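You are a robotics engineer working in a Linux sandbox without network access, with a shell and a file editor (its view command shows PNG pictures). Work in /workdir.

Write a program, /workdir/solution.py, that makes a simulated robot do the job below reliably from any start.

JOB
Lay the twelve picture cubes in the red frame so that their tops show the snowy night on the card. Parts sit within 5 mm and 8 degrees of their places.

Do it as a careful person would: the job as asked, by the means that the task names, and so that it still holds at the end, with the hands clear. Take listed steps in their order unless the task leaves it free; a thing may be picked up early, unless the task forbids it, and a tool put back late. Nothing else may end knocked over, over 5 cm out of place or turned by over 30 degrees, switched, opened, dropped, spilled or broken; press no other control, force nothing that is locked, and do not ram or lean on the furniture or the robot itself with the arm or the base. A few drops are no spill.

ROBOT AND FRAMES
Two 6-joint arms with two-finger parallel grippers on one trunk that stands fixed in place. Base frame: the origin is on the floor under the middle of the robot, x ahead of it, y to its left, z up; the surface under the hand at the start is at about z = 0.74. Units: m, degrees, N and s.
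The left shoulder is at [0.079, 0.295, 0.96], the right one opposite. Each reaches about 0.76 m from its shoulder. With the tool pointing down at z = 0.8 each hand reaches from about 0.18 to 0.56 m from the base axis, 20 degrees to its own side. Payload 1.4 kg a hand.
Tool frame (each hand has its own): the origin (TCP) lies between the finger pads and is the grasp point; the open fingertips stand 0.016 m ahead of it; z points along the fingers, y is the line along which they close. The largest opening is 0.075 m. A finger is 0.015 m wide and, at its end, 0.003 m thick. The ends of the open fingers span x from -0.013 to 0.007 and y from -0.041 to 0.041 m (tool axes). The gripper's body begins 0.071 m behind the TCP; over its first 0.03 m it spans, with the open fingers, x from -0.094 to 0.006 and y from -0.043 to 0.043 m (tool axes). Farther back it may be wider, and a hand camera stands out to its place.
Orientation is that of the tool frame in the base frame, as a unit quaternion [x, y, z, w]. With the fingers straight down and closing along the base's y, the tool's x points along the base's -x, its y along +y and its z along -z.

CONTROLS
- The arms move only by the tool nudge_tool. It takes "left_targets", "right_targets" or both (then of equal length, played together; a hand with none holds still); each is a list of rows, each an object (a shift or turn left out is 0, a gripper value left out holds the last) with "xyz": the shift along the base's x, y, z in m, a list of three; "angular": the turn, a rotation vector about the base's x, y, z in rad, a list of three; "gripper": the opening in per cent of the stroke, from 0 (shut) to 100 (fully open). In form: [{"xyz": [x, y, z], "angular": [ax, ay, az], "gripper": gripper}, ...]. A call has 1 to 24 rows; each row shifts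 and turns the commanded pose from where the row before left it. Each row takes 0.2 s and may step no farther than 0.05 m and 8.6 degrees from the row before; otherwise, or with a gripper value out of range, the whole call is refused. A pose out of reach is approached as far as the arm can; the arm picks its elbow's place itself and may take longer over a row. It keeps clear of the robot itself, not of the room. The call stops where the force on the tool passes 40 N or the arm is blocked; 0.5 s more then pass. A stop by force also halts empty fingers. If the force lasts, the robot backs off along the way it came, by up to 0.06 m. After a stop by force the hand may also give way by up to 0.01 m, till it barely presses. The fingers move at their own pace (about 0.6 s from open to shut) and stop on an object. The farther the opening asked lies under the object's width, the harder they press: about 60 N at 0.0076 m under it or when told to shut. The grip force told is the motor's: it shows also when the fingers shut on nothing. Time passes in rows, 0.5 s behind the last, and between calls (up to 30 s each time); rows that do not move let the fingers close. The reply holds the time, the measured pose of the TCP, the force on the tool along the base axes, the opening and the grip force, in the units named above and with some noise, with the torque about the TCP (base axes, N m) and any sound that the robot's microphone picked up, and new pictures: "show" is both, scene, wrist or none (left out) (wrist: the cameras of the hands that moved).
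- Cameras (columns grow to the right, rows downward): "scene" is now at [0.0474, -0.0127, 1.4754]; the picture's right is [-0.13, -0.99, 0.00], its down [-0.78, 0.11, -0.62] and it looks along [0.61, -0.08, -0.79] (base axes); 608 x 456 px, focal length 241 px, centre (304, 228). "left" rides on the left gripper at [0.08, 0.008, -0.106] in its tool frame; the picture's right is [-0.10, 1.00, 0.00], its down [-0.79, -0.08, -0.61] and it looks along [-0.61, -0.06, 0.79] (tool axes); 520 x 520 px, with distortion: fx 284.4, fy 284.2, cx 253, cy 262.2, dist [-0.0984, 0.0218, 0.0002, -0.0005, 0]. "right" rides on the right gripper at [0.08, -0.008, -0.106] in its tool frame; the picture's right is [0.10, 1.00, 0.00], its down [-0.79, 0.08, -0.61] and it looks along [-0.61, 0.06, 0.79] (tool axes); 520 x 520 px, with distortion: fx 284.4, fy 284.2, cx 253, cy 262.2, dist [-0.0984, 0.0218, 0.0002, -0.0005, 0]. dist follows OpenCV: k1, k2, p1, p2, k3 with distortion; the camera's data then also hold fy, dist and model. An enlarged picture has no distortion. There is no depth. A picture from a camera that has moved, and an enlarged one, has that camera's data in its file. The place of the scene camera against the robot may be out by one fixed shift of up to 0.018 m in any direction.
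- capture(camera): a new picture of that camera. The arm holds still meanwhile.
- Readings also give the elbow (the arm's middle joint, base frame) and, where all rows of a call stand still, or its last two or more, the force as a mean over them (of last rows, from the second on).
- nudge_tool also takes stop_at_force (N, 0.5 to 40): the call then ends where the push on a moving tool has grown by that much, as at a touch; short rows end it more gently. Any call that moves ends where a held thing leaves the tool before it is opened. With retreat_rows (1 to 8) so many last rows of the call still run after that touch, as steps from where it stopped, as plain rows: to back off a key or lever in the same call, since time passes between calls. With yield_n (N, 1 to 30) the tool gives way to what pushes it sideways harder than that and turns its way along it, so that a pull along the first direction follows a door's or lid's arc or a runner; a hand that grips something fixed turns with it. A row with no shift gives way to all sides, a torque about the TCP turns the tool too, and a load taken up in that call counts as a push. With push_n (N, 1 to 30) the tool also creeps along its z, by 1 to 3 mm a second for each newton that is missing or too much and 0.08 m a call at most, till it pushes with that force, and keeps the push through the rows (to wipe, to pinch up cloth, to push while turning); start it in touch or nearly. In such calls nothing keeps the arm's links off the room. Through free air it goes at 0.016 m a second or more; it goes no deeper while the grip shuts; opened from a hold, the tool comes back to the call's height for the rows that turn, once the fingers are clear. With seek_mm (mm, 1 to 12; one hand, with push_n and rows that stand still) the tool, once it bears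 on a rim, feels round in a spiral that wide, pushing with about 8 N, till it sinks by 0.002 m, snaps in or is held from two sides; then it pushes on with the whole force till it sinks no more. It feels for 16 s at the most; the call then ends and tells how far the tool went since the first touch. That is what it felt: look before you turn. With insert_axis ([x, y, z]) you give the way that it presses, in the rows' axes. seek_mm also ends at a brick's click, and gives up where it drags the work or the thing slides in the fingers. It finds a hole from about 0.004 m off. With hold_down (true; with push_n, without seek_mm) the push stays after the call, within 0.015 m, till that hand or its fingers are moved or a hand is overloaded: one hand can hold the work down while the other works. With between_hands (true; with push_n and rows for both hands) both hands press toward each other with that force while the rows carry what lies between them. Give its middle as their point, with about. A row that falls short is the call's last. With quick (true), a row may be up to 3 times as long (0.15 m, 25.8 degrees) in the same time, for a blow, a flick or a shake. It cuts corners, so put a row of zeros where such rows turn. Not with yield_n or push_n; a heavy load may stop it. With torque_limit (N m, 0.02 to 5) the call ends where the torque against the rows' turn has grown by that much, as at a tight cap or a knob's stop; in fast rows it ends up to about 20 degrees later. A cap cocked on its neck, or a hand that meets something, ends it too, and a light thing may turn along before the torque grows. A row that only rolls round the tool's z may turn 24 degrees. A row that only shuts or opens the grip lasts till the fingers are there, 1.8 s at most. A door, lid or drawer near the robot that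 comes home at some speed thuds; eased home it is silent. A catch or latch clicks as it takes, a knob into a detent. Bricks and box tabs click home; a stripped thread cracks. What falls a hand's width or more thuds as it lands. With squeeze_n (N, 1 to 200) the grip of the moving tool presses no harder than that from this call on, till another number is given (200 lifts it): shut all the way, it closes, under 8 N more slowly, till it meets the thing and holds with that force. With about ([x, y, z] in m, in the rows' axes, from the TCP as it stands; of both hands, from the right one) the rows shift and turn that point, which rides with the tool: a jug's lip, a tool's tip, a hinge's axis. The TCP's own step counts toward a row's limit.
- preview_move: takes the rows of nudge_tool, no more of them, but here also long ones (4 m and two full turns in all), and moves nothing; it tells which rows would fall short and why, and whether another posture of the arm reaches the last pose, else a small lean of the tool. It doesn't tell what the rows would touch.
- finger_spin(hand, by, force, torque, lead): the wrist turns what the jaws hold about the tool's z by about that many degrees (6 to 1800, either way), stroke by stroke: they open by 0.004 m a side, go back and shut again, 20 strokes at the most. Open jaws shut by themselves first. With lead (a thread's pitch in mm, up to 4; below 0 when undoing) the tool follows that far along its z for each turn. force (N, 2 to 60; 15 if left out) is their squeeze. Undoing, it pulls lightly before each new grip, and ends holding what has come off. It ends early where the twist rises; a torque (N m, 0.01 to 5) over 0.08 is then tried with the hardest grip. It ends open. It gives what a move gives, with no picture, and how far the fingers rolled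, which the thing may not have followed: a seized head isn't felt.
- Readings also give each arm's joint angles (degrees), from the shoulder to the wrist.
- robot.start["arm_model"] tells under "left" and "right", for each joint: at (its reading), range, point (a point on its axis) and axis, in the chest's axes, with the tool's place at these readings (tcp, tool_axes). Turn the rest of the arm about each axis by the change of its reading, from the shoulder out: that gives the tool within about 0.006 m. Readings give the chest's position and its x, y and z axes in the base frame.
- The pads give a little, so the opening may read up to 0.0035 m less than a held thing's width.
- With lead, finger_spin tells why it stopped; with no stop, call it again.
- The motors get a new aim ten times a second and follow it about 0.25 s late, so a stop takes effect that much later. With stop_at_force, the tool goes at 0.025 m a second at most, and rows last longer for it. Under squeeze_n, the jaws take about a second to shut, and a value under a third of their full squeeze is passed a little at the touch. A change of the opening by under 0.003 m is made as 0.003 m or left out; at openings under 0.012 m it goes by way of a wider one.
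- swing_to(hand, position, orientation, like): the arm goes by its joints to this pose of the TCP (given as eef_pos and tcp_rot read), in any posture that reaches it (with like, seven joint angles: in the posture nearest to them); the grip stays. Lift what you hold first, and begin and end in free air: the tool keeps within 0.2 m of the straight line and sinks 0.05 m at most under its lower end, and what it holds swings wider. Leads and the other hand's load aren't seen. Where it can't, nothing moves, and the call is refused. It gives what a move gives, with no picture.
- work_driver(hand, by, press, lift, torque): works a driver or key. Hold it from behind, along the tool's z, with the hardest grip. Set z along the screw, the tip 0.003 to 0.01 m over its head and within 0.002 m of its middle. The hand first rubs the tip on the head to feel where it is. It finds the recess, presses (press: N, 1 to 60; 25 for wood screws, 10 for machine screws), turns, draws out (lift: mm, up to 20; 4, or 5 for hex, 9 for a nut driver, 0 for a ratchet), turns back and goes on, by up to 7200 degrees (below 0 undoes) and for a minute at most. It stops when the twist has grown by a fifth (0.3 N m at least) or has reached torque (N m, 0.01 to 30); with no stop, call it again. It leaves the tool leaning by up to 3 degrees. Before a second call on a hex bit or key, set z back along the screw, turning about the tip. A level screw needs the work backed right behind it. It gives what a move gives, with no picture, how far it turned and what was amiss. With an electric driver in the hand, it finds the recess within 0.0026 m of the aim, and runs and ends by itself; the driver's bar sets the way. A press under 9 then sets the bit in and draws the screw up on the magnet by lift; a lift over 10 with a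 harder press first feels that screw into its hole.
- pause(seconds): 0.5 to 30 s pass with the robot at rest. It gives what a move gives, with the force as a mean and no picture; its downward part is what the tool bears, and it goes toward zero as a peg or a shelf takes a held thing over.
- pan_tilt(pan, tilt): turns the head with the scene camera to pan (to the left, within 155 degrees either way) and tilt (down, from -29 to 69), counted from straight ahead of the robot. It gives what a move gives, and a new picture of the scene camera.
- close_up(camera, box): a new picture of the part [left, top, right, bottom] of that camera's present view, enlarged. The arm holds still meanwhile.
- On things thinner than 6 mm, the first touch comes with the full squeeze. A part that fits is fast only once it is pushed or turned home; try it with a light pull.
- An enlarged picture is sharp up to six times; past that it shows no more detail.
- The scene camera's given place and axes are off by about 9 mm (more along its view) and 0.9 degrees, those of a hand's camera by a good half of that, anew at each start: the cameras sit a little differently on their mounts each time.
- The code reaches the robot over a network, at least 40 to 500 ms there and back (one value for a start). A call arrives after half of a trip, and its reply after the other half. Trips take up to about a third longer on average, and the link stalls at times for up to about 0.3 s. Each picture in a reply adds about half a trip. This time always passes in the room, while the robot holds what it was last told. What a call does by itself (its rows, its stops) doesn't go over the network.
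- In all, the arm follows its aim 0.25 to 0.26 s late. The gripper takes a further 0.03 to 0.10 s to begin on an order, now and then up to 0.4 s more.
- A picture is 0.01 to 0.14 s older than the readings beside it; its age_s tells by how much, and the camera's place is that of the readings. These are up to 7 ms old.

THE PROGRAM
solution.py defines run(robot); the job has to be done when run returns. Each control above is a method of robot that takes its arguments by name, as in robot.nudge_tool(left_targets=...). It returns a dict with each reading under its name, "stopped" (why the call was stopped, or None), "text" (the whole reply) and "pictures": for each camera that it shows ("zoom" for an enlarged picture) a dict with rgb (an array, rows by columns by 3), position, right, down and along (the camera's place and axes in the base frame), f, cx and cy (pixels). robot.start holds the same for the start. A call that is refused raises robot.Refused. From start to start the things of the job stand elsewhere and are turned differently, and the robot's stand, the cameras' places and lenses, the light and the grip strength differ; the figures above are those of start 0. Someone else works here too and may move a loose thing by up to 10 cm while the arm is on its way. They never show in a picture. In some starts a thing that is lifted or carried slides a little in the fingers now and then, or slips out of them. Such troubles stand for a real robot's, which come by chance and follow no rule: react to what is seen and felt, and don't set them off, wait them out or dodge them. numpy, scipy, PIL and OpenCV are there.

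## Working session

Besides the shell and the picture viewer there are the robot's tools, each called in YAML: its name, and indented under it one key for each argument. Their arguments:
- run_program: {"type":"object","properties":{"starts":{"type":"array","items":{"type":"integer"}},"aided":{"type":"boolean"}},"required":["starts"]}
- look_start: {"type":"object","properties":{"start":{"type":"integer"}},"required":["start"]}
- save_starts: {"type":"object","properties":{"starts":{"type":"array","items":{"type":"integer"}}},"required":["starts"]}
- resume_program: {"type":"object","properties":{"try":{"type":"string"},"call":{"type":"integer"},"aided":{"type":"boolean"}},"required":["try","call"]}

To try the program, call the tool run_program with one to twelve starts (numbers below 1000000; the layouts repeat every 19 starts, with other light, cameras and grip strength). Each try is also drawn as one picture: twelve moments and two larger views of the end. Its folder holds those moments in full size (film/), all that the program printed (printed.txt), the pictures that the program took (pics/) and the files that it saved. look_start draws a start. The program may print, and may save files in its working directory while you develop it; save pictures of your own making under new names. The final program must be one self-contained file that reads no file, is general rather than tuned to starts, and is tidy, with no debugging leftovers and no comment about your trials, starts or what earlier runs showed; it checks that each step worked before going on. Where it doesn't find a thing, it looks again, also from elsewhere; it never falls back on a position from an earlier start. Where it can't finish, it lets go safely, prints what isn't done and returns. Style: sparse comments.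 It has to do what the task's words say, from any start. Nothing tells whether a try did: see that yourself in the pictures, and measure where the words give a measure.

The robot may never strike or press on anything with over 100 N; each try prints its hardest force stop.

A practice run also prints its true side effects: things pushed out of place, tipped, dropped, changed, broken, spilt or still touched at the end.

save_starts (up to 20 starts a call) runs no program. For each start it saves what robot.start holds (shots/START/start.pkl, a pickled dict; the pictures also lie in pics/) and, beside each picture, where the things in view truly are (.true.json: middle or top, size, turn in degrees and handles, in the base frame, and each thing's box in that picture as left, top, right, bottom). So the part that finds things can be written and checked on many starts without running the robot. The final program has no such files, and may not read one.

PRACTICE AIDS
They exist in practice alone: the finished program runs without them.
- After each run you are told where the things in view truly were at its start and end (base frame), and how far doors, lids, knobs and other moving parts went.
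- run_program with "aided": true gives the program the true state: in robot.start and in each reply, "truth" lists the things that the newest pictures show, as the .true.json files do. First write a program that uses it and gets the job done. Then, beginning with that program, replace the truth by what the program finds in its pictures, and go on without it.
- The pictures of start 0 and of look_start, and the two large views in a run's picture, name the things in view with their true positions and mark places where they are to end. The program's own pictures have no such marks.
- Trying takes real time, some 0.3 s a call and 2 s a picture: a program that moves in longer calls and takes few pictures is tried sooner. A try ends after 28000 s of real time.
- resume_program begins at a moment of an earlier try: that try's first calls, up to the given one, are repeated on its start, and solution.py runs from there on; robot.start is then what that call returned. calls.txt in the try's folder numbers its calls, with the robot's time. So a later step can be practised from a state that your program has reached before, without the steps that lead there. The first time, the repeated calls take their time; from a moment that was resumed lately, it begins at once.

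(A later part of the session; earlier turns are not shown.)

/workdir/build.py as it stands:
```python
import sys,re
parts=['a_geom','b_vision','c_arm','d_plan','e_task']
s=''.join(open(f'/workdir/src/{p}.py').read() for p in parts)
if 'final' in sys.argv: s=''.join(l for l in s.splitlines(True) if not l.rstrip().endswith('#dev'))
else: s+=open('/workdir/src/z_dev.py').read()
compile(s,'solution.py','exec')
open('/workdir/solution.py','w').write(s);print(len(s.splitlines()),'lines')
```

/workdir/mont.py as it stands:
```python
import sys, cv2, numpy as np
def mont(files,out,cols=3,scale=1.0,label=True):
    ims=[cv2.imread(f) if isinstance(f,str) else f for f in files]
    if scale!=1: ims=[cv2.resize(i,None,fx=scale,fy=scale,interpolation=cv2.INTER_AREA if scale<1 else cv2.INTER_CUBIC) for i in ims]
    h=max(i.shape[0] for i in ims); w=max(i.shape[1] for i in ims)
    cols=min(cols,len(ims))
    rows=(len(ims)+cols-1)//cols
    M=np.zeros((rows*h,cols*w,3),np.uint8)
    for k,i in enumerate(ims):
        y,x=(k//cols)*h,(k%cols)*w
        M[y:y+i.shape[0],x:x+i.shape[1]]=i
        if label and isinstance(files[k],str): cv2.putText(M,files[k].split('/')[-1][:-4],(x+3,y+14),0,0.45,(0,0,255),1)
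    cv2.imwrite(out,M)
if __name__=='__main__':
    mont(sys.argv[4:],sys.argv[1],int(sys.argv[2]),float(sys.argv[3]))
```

```bash
cd /workdir && python3 tops.py 018; python3 build.py final && sed -n 1,470p solution.py
```

```text
1895 lines
"""Lays the twelve picture cubes in the red frame so that their tops show the card."""
import itertools
import math

import cv2
import numpy as np
from scipy.optimize import least_squares
from scipy.spatial.transform import Rotation

TABLE = 0.74
EDGE = 0.04
HALF = EDGE / 2
COLS, ROWS = 4, 3
COUNT = COLS * ROWS
# The frame's x runs along its long side, its y away from the label.
OUTER = np.array([0.0935, 0.0735])
INNER = np.array([0.0815, 0.0615])
FLOOR, RIM, CHAMFER = 0.009, 0.024, 0.0025
CARD_PICTURE = np.array([0.265, 0.199])
# A box round the card and its stand, in the frame of its picture.
CARD_MIDDLE, CARD_HALF = np.array([0, 0.015, -0.06]), np.array([0.151, 0.134, 0.06])
TILE_PX, SMALL_PX = 80, 32
MM = 0.001
DEG = math.pi / 180
EY, EZ = np.eye(3)[1:]


class Trouble(Exception):
    """A step did not work out; the table has to be looked over again."""


# ---------------------------------------------------------------- geometry

def rot(v):
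    return Rotation.from_rotvec(v).as_matrix()


def rotvec(R):
    return Rotation.from_matrix(R).as_rotvec()


def spin(axis, angle):
    angle = np.asarray(angle, float)
    i, j = (axis + 1) % 3, (axis + 2) % 3
    R = np.zeros(angle.shape + (3, 3))
    R[..., axis, axis] = 1
    R[..., i, i] = R[..., j, j] = np.cos(angle)
    R[..., j, i] = np.sin(angle)
    R[..., i, j] = -np.sin(angle)
    return R


def pose(R=np.eye(3), p=(0, 0, 0)):
    R, p = np.asarray(R, float), np.asarray(p, float)
    T = np.zeros(np.broadcast_shapes(R.shape[:-2], p.shape[:-1]) + (4, 4))
    T[..., :3, :3], T[..., :3, 3], T[..., 3, 3] = R, p, 1
    return T


def inv(T):
    R = np.swapaxes(T[..., :3, :3], -1, -2)
    return pose(R, -(R @ T[..., :3, 3:])[..., 0])


def apply(T, P):
    P = np.asarray(P, float)
    if P.ndim == 1:
        return T[..., :3, :3] @ P + T[..., :3, 3]
    return P @ np.swapaxes(T[..., :3, :3], -1, -2) + T[..., None, :3, 3]


def moved(T, shift=(0, 0, 0), turn=(0, 0, 0)):
    return pose(rot(turn) @ T[..., :3, :3], T[..., :3, 3] + shift)


def raised(T, height):
    return moved(T, height * EZ)


def offset(A, B):
    """Shift and turn that take pose A to pose B."""
    return np.r_[B[:3, 3] - A[:3, 3], rotvec(B[:3, :3] @ A[:3, :3].T)]


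def norm(v):
    return np.linalg.norm(v, axis=-1)


def unit(v):
    return v / np.maximum(norm(v), 1e-12)[..., None]


def grid(*axes):
    return np.stack(np.meshgrid(*axes, indexing="ij"), -1).reshape(-1, len(axes))


def span(half, step):
    n = int(round(half / step))
    return np.arange(-n, n + 1) * step


def far_apart(points, count, first=0):
    chosen = [first]
    while len(chosen) < min(count, len(points)):
        chosen.append(int(norm(points[:, None] - points[chosen]).min(1).argmax()))
    return chosen


def yaw_of(T):
    return math.atan2(T[1, 0], T[0, 0])


def flat_poses(xy_yaw, z):
    a = np.asarray(xy_yaw, float)
    return pose(spin(2, a[..., 2]), np.concatenate([a[..., :2], np.full_like(a[..., :1], z)], -1))


TURNS = np.round(Rotation.create_group("O").as_matrix())
FACES = np.array([spin(2, 0), spin(0, math.pi)] + [spin(2, k * math.pi / 2) @ spin(0, math.pi / 2)
                                                   for k in range(4)]).round()


def upright(T):
    """The same cube, with its axes renamed so that z is the one nearest to up."""
    R = T[:3, :3] @ TURNS
    return pose(R[np.argmax(R[:, 2, 2] + 1e-3 * R[:, 0, 0])], T[:3, 3])


def named_like(T, other):
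    """The same cube, with its axes renamed to lie nearest to those of another pose."""
    R = T[:3, :3] @ TURNS
    return pose(R[np.argmax((R * other[:3, :3]).sum((1, 2)))], T[:3, 3])


def lean(T):
    return math.acos(min(1.0, np.abs(T[2, :3]).max()))


def levelled(T, z):
    """The nearest pose of a cube that lies flat with its middle at height z."""
    U = upright(T)
    return named_like(flat_poses([U[0, 3], U[1, 3], yaw_of(U)], z), T)


def box_corners(half):
    return grid(*[(-h, h) for h in half])


def box_distance(P, T, half):
    d = np.abs((P - T[:3, 3]) @ T[:3, :3]) - half
    return norm(np.maximum(d, 0)) + np.minimum(d.max(-1), 0)


def hidden(eye, P, cubes):
    """Which points are behind one of the cubes, seen from the eye."""
    out = np.zeros(len(P), bool)
    for T in cubes:
        o = (eye - T[:3, 3]) @ T[:3, :3]
        d = (P - eye) @ T[:3, :3] + 1e-12
        a, b = (-HALF - MM - o) / d, (HALF + MM - o) / d
        near, far = np.minimum(a, b).max(1), np.maximum(a, b).min(1)
        out |= (near < far) & (near > 0) & ((1 - near) * norm(d) > 4 * MM)
    return out


# ---------------------------------------------------------------- pictures

class View:
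    """A picture with its camera's model; T is the camera's pose in the base frame."""

    def __init__(self, picture, T=None, balance=1.0):
        self.rgb = picture["rgb"].astype(np.float32) * np.float32(balance)
        self.f = np.array([picture["f"], picture.get("fy", picture["f"])])
        self.c = np.array([picture["cx"], picture["cy"]]) - 0.5
        self.dist = picture.get("dist", np.zeros(5))
        self.size = np.array(self.rgb.shape[1::-1])
        self.T = camera_pose(picture) if T is None else T
        self.free = np.ones(self.rgb.shape[:2], np.uint8)

    @property
    def eye(self):
        return self.T[:3, 3]

    def project(self, P):
        C = (P - self.eye) @ self.T[:3, :3]
        z = np.maximum(C[..., 2], 1e-3)
        x, y = C[..., 0] / z, C[..., 1] / z
        k1, k2, p1, p2, k3 = self.dist
        r = np.minimum(x * x + y * y, 3.0)
        g = 1 + r * (k1 + r * (k2 + r * k3))
        return self.c + self.f * np.stack([x * g + 2 * p1 * x * y + p2 * (r + 2 * x * x),
                                           y * g + 2 * p2 * x * y + p1 * (r + 2 * y * y)], -1)

    def ray(self, uv):
        K = np.array([[self.f[0], 0, self.c[0]], [0, self.f[1], self.c[1]], [0, 0, 1]])
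        xy = cv2.undistortPoints(np.reshape(uv, (-1, 1, 2)).astype(float), K, np.array(self.dist, float))
        return unit(np.c_[xy[:, 0], np.ones(len(xy))]) @ self.T[:3, :3].T

    def contains(self, uv, margin=0):
        at = np.clip(uv, 0, self.size - 1).astype(int)
        return ((uv >= margin) & (uv <= self.size - 1 - margin)).all(-1) & (self.free[at[..., 1], at[..., 0]] > 0)

    def sample(self, uv, image=None):
        uv = np.clip(uv, -9999, 9999).astype(np.float32)
        return cv2.remap(self.rgb if image is None else image, uv[..., 0], uv[..., 1], cv2.INTER_LINEAR)

    def px_per_m(self, p):
        return self.f[0] / max((p - self.eye) @ self.T[:3, 2], 0.02)

    def top_view(self, xs, ys, z):
        return self.sample(self.project(grid(xs, ys, [z]).reshape(len(xs), len(ys), 3)))


def camera_pose(picture):
    R = np.c_[picture["right"], picture["down"], picture["along"]]
    return pose(Rotation.from_matrix(R).as_matrix(), picture["position"])


def stitch(pictures, f=1200.0):
    """One picture out of enlarged parts of the same view."""
    corners = np.array([[(-p["cx"] / p["f"], -p["cy"] / p["f"]),
                         ((p["rgb"].shape[1] - p["cx"]) / p["f"], (p["rgb"].shape[0] - p["cy"]) / p["f"])]
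                        for p in pictures]) * f
    low, high = corners[:, 0].min(0) + 2, corners[:, 1].max(0) - 2
    w, h = (high - low).astype(int)
    rgb = np.zeros((h, w, 3), np.uint8)
    for p in pictures:
        s = f / p["f"]
        A = np.c_[np.eye(2) * s, -low - 0.5 - (np.array([p["cx"], p["cy"]]) - 0.5) * s]
        cv2.warpAffine(p["rgb"], A, (w, h), dst=rgb, borderMode=cv2.BORDER_TRANSPARENT)
    return dict(pictures[0], rgb=rgb, f=f, fy=f, cx=-low[0], cy=-low[1])


def blur(image, sigma):
    return cv2.GaussianBlur(image, (0, 0), sigma)


def redness(c):
    return (c[..., 0] - np.maximum(c[..., 1], c[..., 2])) / (c.sum(-1) + 20)


def chroma(c):
    return np.stack([c[..., 0] - c[..., 1], (c[..., 0] + c[..., 1] - 2 * c[..., 2]) / 1.7], -1)


def likeness(seen, printed):
    """Near 1 where shade or glare could make the printed colour look like the seen one."""
    a, b = chroma(seen), chroma(printed)
    gain = np.clip((a * b).sum(-1) / ((b * b).sum(-1) + 1), 0.35, 1.15)
    dark = np.maximum(0.5 * printed.mean(-1) - seen.mean(-1), 0)
    return np.exp(-0.5 * ((norm(a - gain[..., None] * b) / (16 + 0.12 * norm(b))) ** 2 + (dark / 20) ** 2))


def table_colour(view, centre, radius=0.22):
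    steps = span(radius, 0.005)
    c = view.top_view(centre[0] + steps, centre[1] + steps, TABLE).reshape(-1, 3)
    c = c[(c.min(1) > 70) & (c.max(1) < 253) & (c.min(1) > 0.68 * c.max(1))]
    return np.median(c, 0)


# ---------------------------------------------------------------- fitting models to edges

class Edges:
    """Points on a model's edges: place, direction, the way to their inner side, colours on both sides."""

    def __init__(self, P, along, inward, inner=np.nan, outer=np.nan, rim=False):
        n = len(P)
        self.rows = np.hstack([np.broadcast_to(a, (n, 3)) for a in (P, along, inward, inner, outer)]
                              + [np.full((n, 1), float(rim))])


def join(parts):
    return np.vstack([e.rows for e in parts] + [np.zeros((0, 16))])


def place_edges(T, rows):
    out = rows.copy()
    out[:, :3] = apply(T, rows[:, :3])
    out[:, 3:9] = (rows[:, 3:9].reshape(-1, 3) @ T[:3, :3].T).reshape(-1, 6)
    return out


def match_edges(view, rows, reach, cubes):
    """Looks across each edge point for its edge in the picture: pixel, normal, weight."""
    P = rows[:, :3]
    uv = view.project(P)
    along = unit(view.project(P + MM * rows[:, 3:6]) - uv)
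    normal = np.c_[along[:, 1], -along[:, 0]]
    normal *= np.where(((view.project(P + MM * rows[:, 6:9]) - uv) * normal).sum(1) > 0, -1, 1)[:, None]
    s = span(reach + 2.5, 0.5)
    line = uv[:, None] + s[:, None] * normal[:, None]
    profile = sum(view.sample(line + k * along[:, None]) for k in (-1, 0, 1)) / 3
    slope = norm(profile[:, 2:] - profile[:, :-2])
    before, here, after = slope[:, 3:-5], slope[:, 4:-4], slope[:, 5:-3]
    inner, outer = profile[:, 1:-9], profile[:, 9:-1]
    score = here / (here + 12) * (here >= before) * (here >= after) * (here > 4)
    for seen, printed in ((inner, rows[:, None, 9:12]), (outer, rows[:, None, 12:15])):
        known = ~np.isnan(printed[:, 0, 0])
        score[known] *= likeness(seen[known], printed[known])
    score[known] *= (unit(inner[known] - outer[known]) * unit(rows[known, None, 9:12] - printed[known])).sum(-1) > 0.6
    rim = rows[:, 15] > 0
    score[rim] *= (redness(inner[rim]) > 0.2) & (redness(outer[rim]) < 0.18) & (outer[rim][..., 0] > 75)
    j = np.argmax(score * np.exp(-0.5 * (s[5:-5] / reach) ** 2), 1)
    i = np.arange(len(j))
    a, b, c = before[i, j], here[i, j], after[i, j]
    at = s[j + 5] + 0.25 * np.clip((a - c) / np.minimum(a - 2 * b + c, -1e-6), -1, 1)
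    visible = view.contains(uv, 4) & ~hidden(view.eye, P, cubes)
    weight = np.where(visible & (score[i, j] > 0.12), score[i, j], 0)
    return uv + at[:, None] * normal, normal, weight, visible


def pose_jacobian(view, P, normal, origin):
    """How the pixel's distance along the normal changes with a shift and a turn about the origin."""
    uv = view.project(P)
    g = np.stack([((view.project(P + 1e-5 * e) - uv) * normal).sum(1) for e in np.eye(3)], 1) / 1e-5
    return np.c_[g, np.cross(P - origin, g)]


def spread(shift, turn, axes=np.eye(3)):
    """Information matrix of a pose that is known to within these shifts (mm) and turns (degrees)."""
    A = np.kron(np.eye(2), axes)
    return A @ np.diag(np.r_[np.ones(3) * shift * MM, np.ones(3) * turn * DEG] ** -2.0) @ A.T


class Fit:
    def __init__(self, T, support, info, riders=()):
        self.T, self.support, self.info, self.riders = T, support, info, riders


def fit_model(view, model, T, prior, reaches, cubes=(), centre=None, riders=()):
    """Moves a model until its edges lie on the picture's.

    Riders are (pose in the model, edges, information): cubes that lie on it and may be a little off.
    """
    centre = T if centre is None else centre
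    poses = [r[0] for r in riders]
    n = 6 + 3 * len(riders)
    flat = [0, 1, 5]
    support, info = 0.0, np.zeros((6, 6))
    for reach in reaches:
        local = [model(apply(inv(T), view.eye))] + [r[1](apply(inv(T @ X), view.eye)) for r, X in zip(riders, poses)]
        owner = np.concatenate([np.full(len(rows), k) for k, rows in enumerate(local)])

        def placed():
            return np.vstack([place_edges(T @ X, rows) for X, rows in zip([np.eye(4)] + poses, local)])

        if not len(owner):
            break
        uv, normal, weight, visible = match_edges(view, placed(), reach, list(cubes) + [T @ X for X in poses])
        for scale in (0.6 * reach, 0.35 * reach, 0.2 * reach):
            P = placed()[:, :3]
            r = ((view.project(P) - uv) * normal).sum(1)
            J = np.zeros((len(P), n))
            J[:, :6] = pose_jacobian(view, P, normal, T[:3, 3])
            H, b = np.zeros((n, n)), np.zeros(n)
            H[:6, :6], b[:6] = prior, prior @ offset(centre, T)
            for k, X in enumerate(poses):
                mine, cols = owner == k + 1, slice(6 + 3 * k, 9 + 3 * k)
                g = J[mine, :3] @ T[:3, :3]
                J[mine, cols] = np.c_[g, np.cross(apply(inv(T), P[mine]) - X[:3, 3], g)][:, flat]
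                H[cols, cols] = riders[k][2][np.ix_(flat, flat)]
                b[cols] = H[cols, cols] @ offset(riders[k][0], X)[flat]
            w = 0.35 * weight / (1 + (r / max(scale, 0.5)) ** 2) ** 2
            H += J.T @ (w[:, None] * J)
            step = -np.linalg.solve(H, b + J.T @ (w * r))
            T = moved(T, step[:3], step[3:6])
            poses = [moved(X, (d[0], d[1], 0), d[2] * EZ) for X, d in zip(poses, step[6:].reshape(-1, 3))]
        support = ((weight > 0) & (np.abs(r) < 1.2)).sum() / max(visible.sum(), 20)
        info = np.linalg.inv(np.linalg.inv(H)[:6, :6]) - prior
    return Fit(T, support, info, poses)


# ---------------------------------------------------------------- the frame

def frame_edges(eye):
    """The outline of the frame's red walls as seen from the eye."""
    parts = []
    for axis in (0, 1):
        for sign in (-1, 1):
            out, along = sign * np.eye(3)[axis], np.eye(3)[1 - axis]
            far = eye @ out
            if far < INNER[axis]:
                inside = INNER[axis], FLOOR + 0.3 * MM
            elif far - INNER[axis] < eye[2] - RIM + CHAMFER:
                inside = INNER[axis], RIM - CHAMFER
            else:
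                inside = INNER[axis] + CHAMFER, RIM
            outside = OUTER[axis], FLOOR if far > OUTER[axis] else RIM
            for (d, z), length, way in ((outside, OUTER[1 - axis] - 2 * MM, -out),
                                        (inside, INNER[1 - axis] - 5 * MM, out)):
                t = np.linspace(-length, length, 45)[:, None]
                parts.append(Edges(d * out + z * EZ + t * along, along, way + 0.01 * EZ, rim=True))
    return join(parts)


def search_frame(view, centre, radius, yaws):
    """Coarse pose of the frame: where a ring of its size covers the most red."""
    step, n = 0.003, 48
    xs, ys = (c + span(r + n * step, step) for c, r in zip(centre, np.ones(2) * radius))
    red = (redness(view.top_view(xs, ys, TABLE + RIM - 4 * MM)) > 0.22).astype(np.float32)
    cells = grid(span(n * step, step), span(n * step, step), [0])
    best = (-1.0, None)
    for yaw in yaws:
        d = (np.abs(cells @ spin(2, yaw))[:, :2] - (OUTER + INNER) / 2).max(1)
        ring = np.abs(d) < 7 * MM
        kernel = (ring - 0.5 * ((np.abs(d) > 16 * MM) & (np.abs(d) < 26 * MM))) / ring.sum()
        score = cv2.matchTemplate(red, kernel.reshape(2 * n + 1, -1).astype(np.float32), cv2.TM_CCORR)
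        i, j = np.unravel_index(score.argmax(), score.shape)
        if score[i, j] > best[0]:
            best = (score[i, j], flat_poses([xs[i + n], ys[j + n], yaw], TABLE))
    return best[1]


def label_marks(view, F):
    """How much white print lies on the frame's near (-y) and far (+y) wall."""
    out = []
    for sign in (-1, 1):
        ys = sign * np.linspace(INNER[1] + 4 * MM, OUTER[1] - 2 * MM, 7)
        P = apply(F, grid(span(0.05, 0.5 * MM), ys, [RIM]))
        c = view.sample(view.project(P)[None])[0]
        out.append(float(np.mean((redness(c) < 0.15) & (c.min(1) > 100))))
    return out


# ---------------------------------------------------------------- the card

def find_card(view):
    """The corners (top left, then clockwise) of the gold-bordered picture on the card."""
    c = blur(view.rgb, 0.8)
    s = c.sum(-1) + 30
    night = ((c[..., 2] - np.maximum(c[..., 0], c[..., 1])) / s > 0.13).astype(np.uint8)
    gold = (np.minimum(c[..., 0], 1.15 * c[..., 1]) - c[..., 2]) / s
    n, labels, stats, _ = cv2.connectedComponentsWithStats(cv2.morphologyEx(night, cv2.MORPH_CLOSE, np.ones((7, 7))))
    if n < 2:
        return None
    sky = labels == 1 + stats[1:, cv2.CC_STAT_AREA].argmax()
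    # The card's thin grid lines cross the border, so the gaps are closed.
    gilt = cv2.morphologyEx((gold > 0.16).astype(np.uint8), cv2.MORPH_CLOSE, np.ones((5, 5)))
    n, labels, stats, _ = cv2.connectedComponentsWithStats(gilt)
    near = np.setdiff1d(labels[cv2.dilate(sky.astype(np.uint8), np.ones((9, 9))) > 0], [0])
    if not len(near):
        return None
    border = near[np.argmax(stats[near, cv2.CC_STAT_WIDTH] * stats[near, cv2.CC_STAT_HEIGHT])]
    hull = cv2.convexHull(np.argwhere(labels == border)[:, ::-1].astype(np.float32))[:, 0]
    quad = np.array([hull[np.argmax(hull @ d)] for d in ((-1, -1), (1, -1), (1, 1), (-1, 1))], float)
    for reach in (7, 3):
        lines = []
        for a, b in zip(quad, np.roll(quad, -1, 0)):
            if norm(b - a) < 80:
                return None
            out = unit(np.array([b[1] - a[1], a[0] - b[0]]))
            base = a + np.linspace(0.04, 0.96, 80)[:, None] * (b - a)
            steps = span(reach, 0.25)
            blue = view.sample(base[:, None] + steps[:, None] * out, c[..., 2] - c[..., 0] * 0.5)
            golden = view.sample(base[:, None] + (steps[2:-2] - 2)[:, None] * out, gold) > 0.1
            rise = (blue[:, 4:] - blue[:, :-4]) * golden
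            points = (base + steps[2:-2][rise.argmax(1)][:, None] * out)[rise.max(1) > 6]
            if len(points) < 40:
                return None
            vx, vy, x, y = cv2.fitLine(points.astype(np.float32), cv2.DIST_WELSCH, 0.7, 0.01, 0.01)[:, 0]
            lines.append(np.cross([x, y, 1], [x + vx, y + vy, 1]).astype(float))
        meets = np.cross(np.roll(lines, 1, 0), lines)
        quad = meets[:, :2] / meets[:, 2:]
    return quad


def card_pose(view, quad):
    """Pose of the card's picture: x to its right, y up it, z out of it."""
    corners = np.c_[np.array([(-1, 1), (1, 1), (1, -1), (-1, -1)]) * CARD_PICTURE / 2, np.zeros(4)]
    K = np.array([[view.f[0], 0, view.c[0]], [0, view.f[1], view.c[1]], [0, 0, 1]])
```

View /workdir/v/a.png

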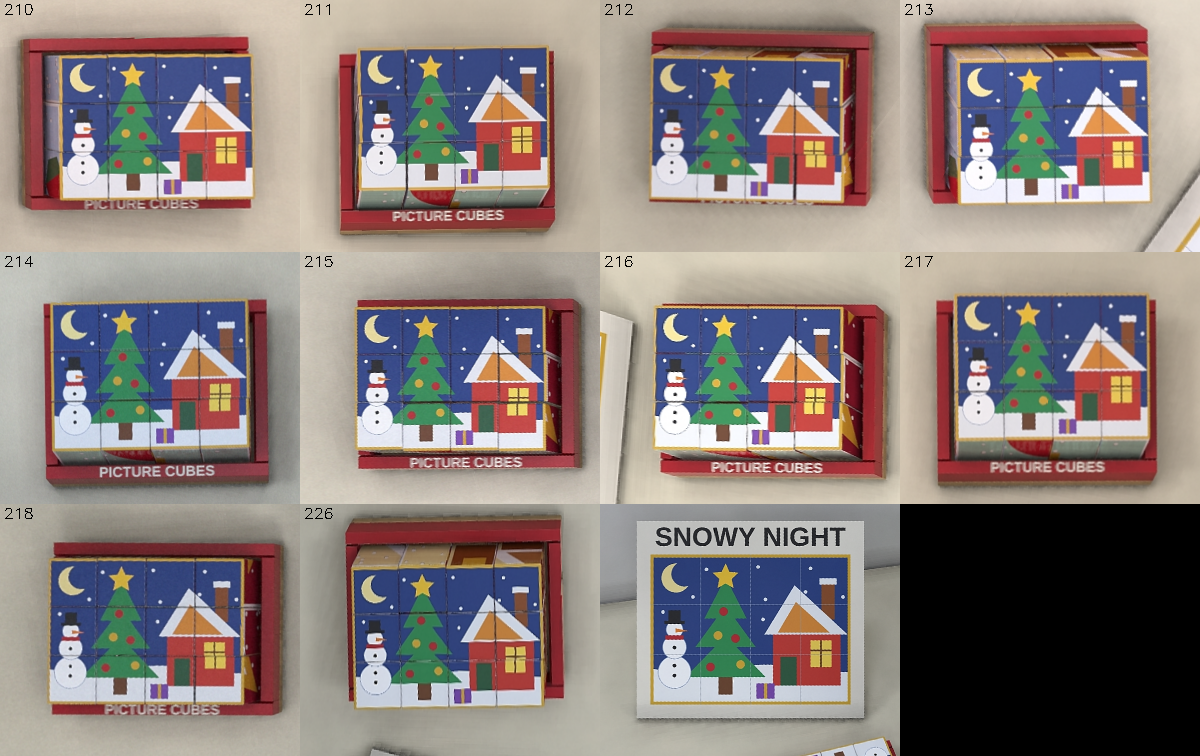

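run_program:
  starts: [300,301,302,303,304,305,306,307,308,309]

```text
start 300: the program ran to its end; ended at 859 s after 301 calls; force stops 0; side effects: none; picture: runs/019_start300/film.png
truly, at the start (base frame, m): red cube frame middle [0.34, 0.015, 0.752], turned -39.0 degrees; picture cube middle [0.455, -0.198, 0.76], turned 22.0 degrees; picture cube middle [0.5, -0.273, 0.76], turned -105.0 degrees; picture cube middle [0.503, 0.302, 0.76], turned -72.0 degrees; picture cube middle [0.506, 0.058, 0.76], turned -108.0 degrees; picture cube middle [0.55, -0.13, 0.76], turned -34.0 degrees; picture cube middle [0.509, 0.21, 0.76], turned 159.0 degrees; picture cube middle [0.612, -0.294, 0.76], turned 156.0 degrees; picture cube middle [0.348, -0.285, 0.76], turned -112.0 degrees; picture cube middle [0.377, 0.215, 0.76], turned -119.0 degrees; picture cube middle [0.583, -0.035, 0.76], turned -15.0 degrees; picture cube middle [0.332, -0.196, 0.76], turned 10.0 degrees; picture cube middle [0.595, -0.401, 0.76], turned 155.0 degrees
truly, at the end (base frame, m): red cube frame middle [0.34, 0.015, 0.752], turned -39.0 degrees; picture cube middle [0.32, 0.085, 0.769], turned -39.0 degrees; picture cube middle [0.352, 0.059, 0.769], turned -39.0 degrees; picture cube middle [0.383, 0.034, 0.769], turned -39.0 degrees; picture cube middle [0.414, 0.008, 0.769], turned -39.0 degrees; picture cube middle [0.296, 0.053, 0.769], turned -39.0 degrees; picture cube middle [0.327, 0.028, 0.769], turned -39.0 degrees; picture cube middle [0.358, 0.002, 0.769], turned -39.0 degrees; picture cube middle [0.389, -0.023, 0.769], turned -39.0 degrees; picture cube middle [0.27, 0.022, 0.769], turned -39.0 degrees; picture cube middle [0.302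, -0.003, 0.769], turned -39.0 degrees; picture cube middle [0.332, -0.029, 0.769], turned -39.0 degrees; picture cube middle [0.363, -0.054, 0.769], turned -39.0 degrees
All twelve cubes lie in the frame and show the card.

start 301: the program ran to its end; ended at 914 s after 308 calls; force stops 0; side effects: none; picture: runs/019_start301/film.png
truly, at the start (base frame, m): red cube frame middle [0.323, 0.086, 0.752], turned -179.0 degrees; picture cube middle [0.503, 0.348, 0.76], turned -120.0 degrees; picture cube middle [0.377, -0.317, 0.76], turned -69.0 degrees; picture cube middle [0.353, 0.299, 0.76], turned 30.0 degrees; picture cube middle [0.506, 0.081, 0.76], turned 14.0 degrees; picture cube middle [0.496, -0.008, 0.76], turned 117.0 degrees; picture cube middle [0.486, -0.166, 0.76], turned 70.0 degrees; picture cube middle [0.519, -0.327, 0.76], turned -128.0 degrees; picture cube middle [0.362, -0.237, 0.76], turned -100.0 degrees; picture cube middle [0.512, 0.226, 0.76], turned -76.0 degrees; picture cube middle [0.247, 0.348, 0.76], turned -33.0 degrees; picture cube middle [0.388, -0.079, 0.76], turned -46.0 degrees; picture cube middle [0.553, -0.416, 0.76], turned 146.0 degrees; picture card middle [0.697, -0.073, 0.855], turned -84.0 degrees
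truly, at the end (base frame, m): red cube frame middle [0.324, 0.086, 0.752], turned -179.0 degrees; picture cube middle [0.386, 0.049, 0.769], turned -179.0 degrees; picture cube middle [0.346, 0.048, 0.769], turned -179.0 degrees; picture cube middle [0.306, 0.047, 0.769], turned -179.0 degrees; picture cube middle [0.266, 0.046, 0.769], turned -179.0 degrees; picture cube middle [0.385, 0.089, 0.769], turned -179.0 degrees; picture cube middle [0.345, 0.088, 0.769], turned -179.0 degrees; picture cube middle [0.305, 0.087, 0.769], turned -179.0 degrees; picture cube middle [0.265, 0.086, 0.769], turned -179.0 degrees; picture cube middle [0.384, 0.129, 0.769], turned -179.0 degrees; picture cube middle [0.344, 0.128, 0.769], turned -179.0 degrees; picture cube middle [0.304, 0.127, 0.769], turned -179.0 degrees; picture cube middle [0.264, 0.127, 0.769], turned -179.0 degrees
All twelve cubes lie in the frame and show the card.

start 302: the program ran to its end; ended at 1090 s after 350 calls; force stops 0; side effects: none; picture: runs/019_start302/film.png
truly, at the start (base frame, m): red cube frame middle [0.542, -0.118, 0.752], turned 94.0 degrees; picture cube middle [0.469, 0.1, 0.76], turned 120.0 degrees; picture cube middle [0.421, -0.407, 0.76], turned -76.0 degrees; picture cube middle [0.546, 0.076, 0.76], turned -150.0 degrees; picture cube middle [0.639, 0.157, 0.76], turned 111.0 degrees; picture cube middle [0.408, -0.145, 0.76], turned 86.0 degrees; picture cube middle [0.399, -0.062, 0.76], turned 95.0 degrees; picture cube middle [0.652, -0.443, 0.76], turned 80.0 degrees; picture cube middle [0.5, -0.29, 0.76], turned -58.0 degrees; picture cube middle [0.502, 0.198, 0.76], turned -63.0 degrees; picture cube middle [0.636, 0.338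, 0.76], turned -86.0 degrees; picture cube middle [0.752, -0.28, 0.76], turned -122.0 degrees; picture cube middle [0.288, -0.18, 0.76], turned -40.0 degrees
truly, at the end (base frame, m): red cube frame middle [0.542, -0.118, 0.752], turned 94.0 degrees; picture cube middle [0.507, -0.182, 0.769], turned 94.0 degrees; picture cube middle [0.504, -0.142, 0.769], turned 94.0 degrees; picture cube middle [0.502, -0.102, 0.769], turned 94.0 degrees; picture cube middle [0.499, -0.062, 0.769], turned 94.0 degrees; picture cube middle [0.547, -0.18, 0.769], turned 94.0 degrees; picture cube middle [0.545, -0.14, 0.769], turned 94.0 degrees; picture cube middle [0.542, -0.1, 0.769], turned 94.0 degrees; picture cube middle [0.54, -0.059, 0.769], turned 94.0 degrees; picture cube middle [0.587, -0.177, 0.769], turned 94.0 degrees; picture cube middle [0.585, -0.137, 0.769], turned 94.0 degrees; picture cube middle [0.582, -0.097, 0.769], turned 94.0 degrees; picture cube middle [0.58, -0.057, 0.769], turned 94.0 degrees
All twelve cubes lie in the frame and show the card.

start 303: the program ran to its end; ended at 1109 s after 413 calls; force stops 0; side effects: none; picture: runs/019_start303/film.png
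truly, at the start (base frame, m): red cube frame middle [0.491, -0.11, 0.752], turned -87.0 degrees; picture cube middle [0.322, -0.133, 0.76], turned 123.0 degrees; picture cube middle [0.45, -0.471, 0.76], turned -133.0 degrees; picture cube middle [0.521, 0.105, 0.76], turned -101.0 degrees; picture cube middle [0.332, -0.458, 0.76], turned -87.0 degrees; picture cube middle [0.502, 0.224, 0.76], turned -69.0 degrees; picture cube middle [0.586, -0.402, 0.76], turned -13.0 degrees; picture cube middle [0.442, -0.367, 0.76], turned -78.0 degrees; picture cube middle [0.44, 0.091, 0.76], turned -123.0 degrees; picture cube middle [0.23, 0.117, 0.76], turned 160.0 degrees; picture cube middle [0.649, -0.21, 0.76], turned -71.0 degrees; picture cube middle [0.383, -0.267, 0.76], turned 12.0 degrees
truly, at the end (base frame, m): red cube frame middle [0.491, -0.111, 0.752], turned -87.0 degrees; picture cube middle [0.529, -0.05, 0.769], turned -87.0 degrees; picture cube middle [0.531, -0.09, 0.769], turned -87.0 degrees; picture cube middle [0.533, -0.13, 0.769], turned -87.0 degrees; picture cube middle [0.536, -0.17, 0.769], turned -87.0 degrees; picture cube middle [0.489, -0.052, 0.769], turned -87.0 degrees; picture cube middle [0.491, -0.092, 0.769], turned -87.0 degrees; picture cube middle [0.493, -0.132, 0.769], turned -87.0 degrees; picture cube middle [0.496, -0.172, 0.769], turned -87.0 degrees; picture cube middle [0.448, -0.054, 0.769], turned -88.0 degrees; picture cube middle [0.451, -0.094, 0.769], turned -87.0 degrees; picture cube middle [0.453, -0.134, 0.769], turned -87.0 degrees; picture cube middle [0.455, -0.174, 0.769], turned -87.0 degrees
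All twelve cubes lie in the frame and show the card.

start 304: the program ran to its end; ended at 840 s after 320 calls; force stops 0; side effects: none; picture: runs/019_start304/film.png
truly, at the start (base frame, m): red cube frame middle [0.394, -0.054, 0.752], turned -89.0 degrees; picture cube middle [0.526, -0.029, 0.76], turned 120.0 degrees; picture cube middle [0.455, -0.434, 0.76], turned -73.0 degrees; picture cube middle [0.416, 0.149, 0.76], turned -86.0 degrees; picture cube middle [0.503, 0.337, 0.76], turned -42.0 degrees; picture cube middle [0.593, -0.194, 0.76], turned -134.0 degrees; picture cube middle [0.386, 0.24, 0.76], turned 44.0 degrees; picture cube middle [0.607, -0.512, 0.76], turned 158.0 degrees; picture cube middle [0.505, -0.285, 0.76], turned -71.0 degrees; picture cube middle [0.519, 0.173, 0.76], turned -72.0 degrees; picture cube middle [0.712, 0.18, 0.76], turned 144.0 degrees; picture cube middle [0.425, -0.213, 0.76], turned 63.0 degrees; picture cube middle [0.554, -0.106, 0.76], turned -86.0 degrees
truly, at the end (base frame, m): red cube frame middle [0.394, -0.054, 0.752], turned -89.0 degrees; picture cube middle [0.435, 0.005, 0.769], turned -89.0 degrees; picture cube middle [0.435, -0.035, 0.769], turned -89.0 degrees; picture cube middle [0.436, -0.075, 0.769], turned -89.0 degrees; picture cube middle [0.436, -0.115, 0.769], turned -89.0 degrees; picture cube middle [0.395, 0.004, 0.769], turned -89.0 degrees; picture cube middle [0.395, -0.036, 0.769], turned -89.0 degrees; picture cube middle [0.396, -0.076, 0.769], turned -89.0 degrees; picture cube middle [0.396, -0.116, 0.769], turned -89.0 degrees; picture cube middle [0.355, 0.004, 0.769], turned -89.0 degrees; picture cube middle [0.355, -0.036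, 0.769], turned -89.0 degrees; picture cube middle [0.355, -0.076, 0.769], turned -89.0 degrees; picture cube middle [0.356, -0.116, 0.769], turned -89.0 degrees
All twelve cubes lie in the frame and show the card.

start 305: the program ran to its end; ended at 890 s after 339 calls; force stops 0; side effects: none; picture: runs/019_start305/film.png
truly, at the start (base frame, m): red cube frame middle [0.422, -0.089, 0.752], turned -4.0 degrees; picture cube middle [0.415, 0.038, 0.76], turned -115.0 degrees; picture cube middle [0.415, -0.372, 0.76], turned -99.0 degrees; picture cube middle [0.67, -0.072, 0.76], turned 122.0 degrees; picture cube middle [0.377, 0.313, 0.76], turned -6.0 degrees; picture cube middle [0.34, -0.31, 0.76], turned 5.0 degrees; picture cube middle [0.49, 0.059, 0.76], turned 161.0 degrees; picture cube middle [0.548, -0.273, 0.76], turned 4.0 degrees; picture cube middle [0.535, -0.384, 0.76], turned -93.0 degrees; picture cube middle [0.641, 0.117, 0.76], turned -96.0 degrees; picture cube middle [0.515, 0.229, 0.76], turned 149.0 degrees; picture cube middle [0.422, -0.23, 0.76], turned -143.0 degrees; picture cube middle [0.585, -0.184, 0.76], turned -12.0 degrees
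truly, at the end (base frame, m): red cube frame middle [0.422, -0.089, 0.752], turned -4.0 degrees; picture cube middle [0.366, -0.046, 0.769], turned -4.0 degrees; picture cube middle [0.406, -0.049, 0.769], turned -4.0 degrees; picture cube middle [0.446, -0.052, 0.769], turned -4.0 degrees; picture cube middle [0.486, -0.055, 0.769], turned -4.0 degrees; picture cube middle [0.362, -0.086, 0.769], turned -4.0 degrees; picture cube middle [0.403, -0.089, 0.769], turned -4.0 degrees; picture cube middle [0.443, -0.092, 0.769], turned -4.0 degrees; picture cube middle [0.483, -0.095, 0.769], turned -4.0 degrees; picture cube middle [0.359, -0.125, 0.769], turned -4.0 degrees; picture cube middle [0.399, -0.129, 0.769], turned -4.0 degrees; picture cube middle [0.44, -0.132, 0.769], turned -4.0 degrees; picture cube middle [0.48, -0.135, 0.769], turned -4.0 degrees
All twelve cubes lie in the frame and show the card.

start 306: the program ran to its end; ended at 852 s after 321 calls; force stops 0; side effects: none; picture: runs/019_start306/film.png
truly, at the start (base frame, m): red cube frame middle [0.473, -0.14, 0.752], turned -90.0 degrees; picture cube middle [0.418, 0.019, 0.76], turned 96.0 degrees; picture cube middle [0.3, -0.365, 0.76], turned -122.0 degrees; picture cube middle [0.595, -0.071, 0.76], turned -38.0 degrees; picture cube middle [0.455, 0.214, 0.76], turned -139.0 degrees; picture cube middle [0.501, -0.449, 0.76], turned 169.0 degrees; picture cube middle [0.541, 0.084, 0.76], turned 2.0 degrees; picture cube middle [0.577, -0.441, 0.76], turned -100.0 degrees; picture cube middle [0.428, -0.298, 0.76], turned -125.0 degrees; picture cube middle [0.458, 0.143, 0.76], turned -124.0 degrees; picture cube middle [0.488, 0.02, 0.76],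 turned 176.0 degrees; picture cube middle [0.312, -0.219, 0.76], turned 76.0 degrees; picture cube middle [0.426, -0.526, 0.76], turned 80.0 degrees
truly, at the end (base frame, m): red cube frame middle [0.473, -0.14, 0.752], turned -90.0 degrees; picture cube middle [0.514, -0.079, 0.769], turned -90.0 degrees; picture cube middle [0.514, -0.121, 0.769], turned -90.0 degrees; picture cube middle [0.514, -0.161, 0.769], turned -90.0 degrees; picture cube middle [0.514, -0.202, 0.769], turned -90.0 degrees; picture cube middle [0.474, -0.081, 0.769], turned -90.0 degrees; picture cube middle [0.474, -0.121, 0.769], turned -90.0 degrees; picture cube middle [0.474, -0.161, 0.769], turned -90.0 degrees; picture cube middle [0.474, -0.201, 0.769], turned -90.0 degrees; picture cube middle [0.434, -0.08, 0.769], turned -90.0 degrees; picture cube middle [0.433, -0.121, 0.769], turned -90.0 degrees; picture cube middle [0.434, -0.161, 0.769], turned -90.0 degrees; picture cube middle [0.434, -0.201, 0.769], turned -90.0 degrees
All twelve cubes lie in the frame and show the card.

start 307: the program ran to its end; ended at 1429 s after 475 calls; force stops 0; side effects: none; picture: runs/019_start307/film.png
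truly, at the start (base frame, m): red cube frame middle [0.392, -0.102, 0.752], turned 124.0 degrees; picture cube middle [0.408, 0.303, 0.76], turned 26.0 degrees; picture cube middle [0.299, -0.34, 0.76], turned -120.0 degrees; picture cube middle [0.659, 0.154, 0.76], turned 48.0 degrees; picture cube middle [0.449, 0.07, 0.76], turned 53.0 degrees; picture cube middle [0.42, -0.266, 0.76], turned 66.0 degrees; picture cube middle [0.308, 0.108, 0.76], turned -22.0 degrees; picture cube middle [0.564, -0.377, 0.76], turned 138.0 degrees; picture cube middle [0.372, -0.356, 0.76], turned -108.0 degrees; picture cube middle [0.462, 0.203, 0.76], turned -96.0 degrees; picture cube middle [0.574, 0.107, 0.76], turned -140.0 degrees; picture cube middle [0.231, -0.162, 0.76], turned -127.0 degrees; picture cube middle [0.528, -0.277, 0.76], turned 107.0 degrees
truly, at the end (base frame, m): red cube frame middle [0.393, -0.102, 0.752], turned 124.0 degrees; picture cube middle [0.394, -0.175, 0.769], turned 124.0 degrees; picture cube middle [0.372, -0.142, 0.769], turned 124.0 degrees; picture cube middle [0.35, -0.108, 0.769], turned 124.0 degrees; picture cube middle [0.327, -0.075, 0.769], turned 124.0 degrees; picture cube middle [0.428, -0.152, 0.769], turned 124.0 degrees; picture cube middle [0.405, -0.119, 0.769], turned 124.0 degrees; picture cube middle [0.383, -0.086, 0.769], turned 124.0 degrees; picture cube middle [0.36, -0.051, 0.769], turned 124.0 degrees; picture cube middle [0.461, -0.129, 0.769], turned 124.0 degrees; picture cube middle [0.439, -0.096, 0.769], turned 124.0 degrees; picture cube middle [0.416, -0.063, 0.769], turned 124.0 degrees; picture cube middle [0.393, -0.029, 0.769], turned 124.0 degrees
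All twelve cubes lie in the frame and show the card.

start 308: the program ran to its end; ended at 874 s after 328 calls; force stops 0; side effects: none; picture: runs/019_start308/film.png
truly, at the start (base frame, m): red cube frame middle [0.483, -0.101, 0.752], turned 35.0 degrees; picture cube middle [0.548, 0.172, 0.76], turned 6.0 degrees; picture cube middle [0.488, -0.465, 0.76], turned -93.0 degrees; picture cube middle [0.342, 0.243, 0.76], turned 50.0 degrees; picture cube middle [0.463, 0.064, 0.76], turned 115.0 degrees; picture cube middle [0.25, -0.268, 0.76], turned 14.0 degrees; picture cube middle [0.502, 0.366, 0.76], turned 165.0 degrees; picture cube middle [0.544, -0.553, 0.76], turned 42.0 degrees; picture cube middle [0.327, -0.293, 0.76], turned -75.0 degrees; picture cube middle [0.347, 0.098, 0.76], turned -111.0 degrees; picture cube middle [0.65, 0.153, 0.76], turned -74.0 degrees; picture cube middle [0.639, -0.4, 0.76], turned -83.0 degrees; picture cube middle [0.478, -0.294, 0.76], turned 57.0 degrees
truly, at the end (base frame, m): red cube frame middle [0.483, -0.101, 0.752], turned 35.0 degrees; picture cube middle [0.412, -0.103, 0.769], turned 35.0 degrees; picture cube middle [0.446, -0.08, 0.769], turned 35.0 degrees; picture cube middle [0.478, -0.057, 0.769], turned 35.0 degrees; picture cube middle [0.511, -0.034, 0.769], turned 35.0 degrees; picture cube middle [0.436, -0.136, 0.769], turned 35.0 degrees; picture cube middle [0.469, -0.113, 0.769], turned 35.0 degrees; picture cube middle [0.502, -0.09, 0.769], turned 35.0 degrees; picture cube middle [0.534, -0.067, 0.769], turned 35.0 degrees; picture cube middle [0.458, -0.169, 0.769], turned 35.0 degrees; picture cube middle [0.491, -0.146, 0.769], turned 35.0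 degrees; picture cube middle [0.524, -0.123, 0.769], turned 35.0 degrees; picture cube middle [0.557, -0.1, 0.769], turned 35.0 degrees
All twelve cubes lie in the frame and show the card.

start 309: the program ran to its end; ended at 1034 s after 350 calls; force stops 0; side effects: none; picture: runs/019_start309/film.png
truly, at the start (base frame, m): red cube frame middle [0.352, 0.107, 0.752], turned -87.0 degrees; picture cube middle [0.463, 0.428, 0.76], turned 87.0 degrees; picture cube middle [0.357, -0.351, 0.76], turned -116.0 degrees; picture cube middle [0.43, 0.337, 0.76], turned -8.0 degrees; picture cube middle [0.564, 0.074, 0.76], turned -159.0 degrees; picture cube middle [0.556, -0.154, 0.76], turned 38.0 degrees; picture cube middle [0.522, 0.235, 0.76], turned -126.0 degrees; picture cube middle [0.476, -0.392, 0.76], turned -171.0 degrees; picture cube middle [0.426, -0.122, 0.76], turned -65.0 degrees; picture cube middle [0.505, 0.157, 0.76], turned -84.0 degrees; picture cube middle [0.572, 0.429, 0.76], turned 18.0 degrees; picture cube middle [0.476, -0.224, 0.76], turned 165.0 degrees; picture cube middle [0.64, -0.292, 0.76], turned -2.0 degrees
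truly, at the end (base frame, m): red cube frame middle [0.352, 0.107, 0.752], turned -87.0 degrees; picture cube middle [0.39, 0.171, 0.769], turned -87.0 degrees; picture cube middle [0.392, 0.131, 0.769], turned -87.0 degrees; picture cube middle [0.394, 0.091, 0.769], turned -87.0 degrees; picture cube middle [0.396, 0.051, 0.769], turned -87.0 degrees; picture cube middle [0.35, 0.169, 0.769], turned -87.0 degrees; picture cube middle [0.352, 0.129, 0.769], turned -87.0 degrees; picture cube middle [0.354, 0.089, 0.769], turned -87.0 degrees; picture cube middle [0.356, 0.049, 0.769], turned -87.0 degrees; picture cube middle [0.309, 0.167, 0.769], turned -87.0 degrees; picture cube middle [0.312, 0.127, 0.769], turned -87.0 degrees; picture cube middle [0.314, 0.087, 0.769], turned -87.0 degrees; picture cube middle [0.316, 0.047, 0.769], turned -87.0 degrees
All twelve cubes lie in the frame and show the card.
```

```bash
cd /workdir; python3 tops.py 019; ls runs/019_start307; head -30 runs/019_start307/calls.txt | cut -c1-200; for d in runs/019_*; do echo $d $(grep -c pan_tilt $d/calls.txt) $(grep -c close_up $d/calls.txt); done; cat slips.py
```

```text
calls.txt
film
film.png
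pics
printed.txt
solution.py
1 1.3 s pan_tilt
2 6.8 s nudge_tool
3 12.2 s nudge_tool
4 12.6 s close_up
5 13.3 s close_up
6 13.9 s close_up
7 14.5 s close_up
8 15.1 s close_up
9 15.8 s close_up
10 16.4 s close_up
11 17.1 s close_up
12 17.7 s close_up
13 18.3 s close_up
14 19.0 s close_up
15 19.6 s close_up
16 26.9 s nudge_tool
17 31.1 s nudge_tool
18 37.0 s nudge_tool
19 42.5 s nudge_tool
20 46.7 s nudge_tool
21 51.7 s nudge_tool
22 57.5 s nudge_tool
23 63.6 s nudge_tool
24 65.3 s nudge_tool
25 71.1 s nudge_tool
26 74.9 s nudge_tool
27 80.7 s nudge_tool
28 86.8 s nudge_tool
29 92.6 s nudge_tool
30 97.9 s nudge_tool
runs/019_start300 1 36
runs/019_start301 1 36
runs/019_start302 1 48
runs/019_start303 1 60
runs/019_start304 1 48
runs/019_start305 1 48
runs/019_start306 1 36
runs/019_start307 1 72
runs/019_start308 1 36
runs/019_start309 1 48
import pickle,numpy as np,sys,glob
for r in sorted(sum([glob.glob(f'runs/{a}*') for a in sys.argv[1:]],[])):
    D=[(n,a) for n,a,k in pickle.load(open(r+'/dev.pkl','rb')) if not k];L=pickle.load(open(r+'/log.pkl','rb'));o=[]
    for i,(n,a) in enumerate(D):
        if a[0]=='hold' and (np.abs(a[6][:3]).max()>0.0028 or np.abs(a[6][3:]).max()>0.06): o.append(f"{n}{'L' if D[i-1][1][0]=='lifted' else '!'}{(a[6][[0,2,4]]/np.r_[.001,.001,np.pi/180]).round().astype(int).tolist()}")
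        if a[0]=='TROUBLE' and 'left the tool' in a[1]:
            rows=list(L[n][1].values())[0];o.append(f"OUT{n} after {D[i-1][1][0]} {a[1].split('stopped in ')[1][:6]}/{len(rows)}")
        if a[0]=='SLID': o.append('SLID')
    print(r[5:],sum(a[0]=='STEP' for n,a in D),*o)
```

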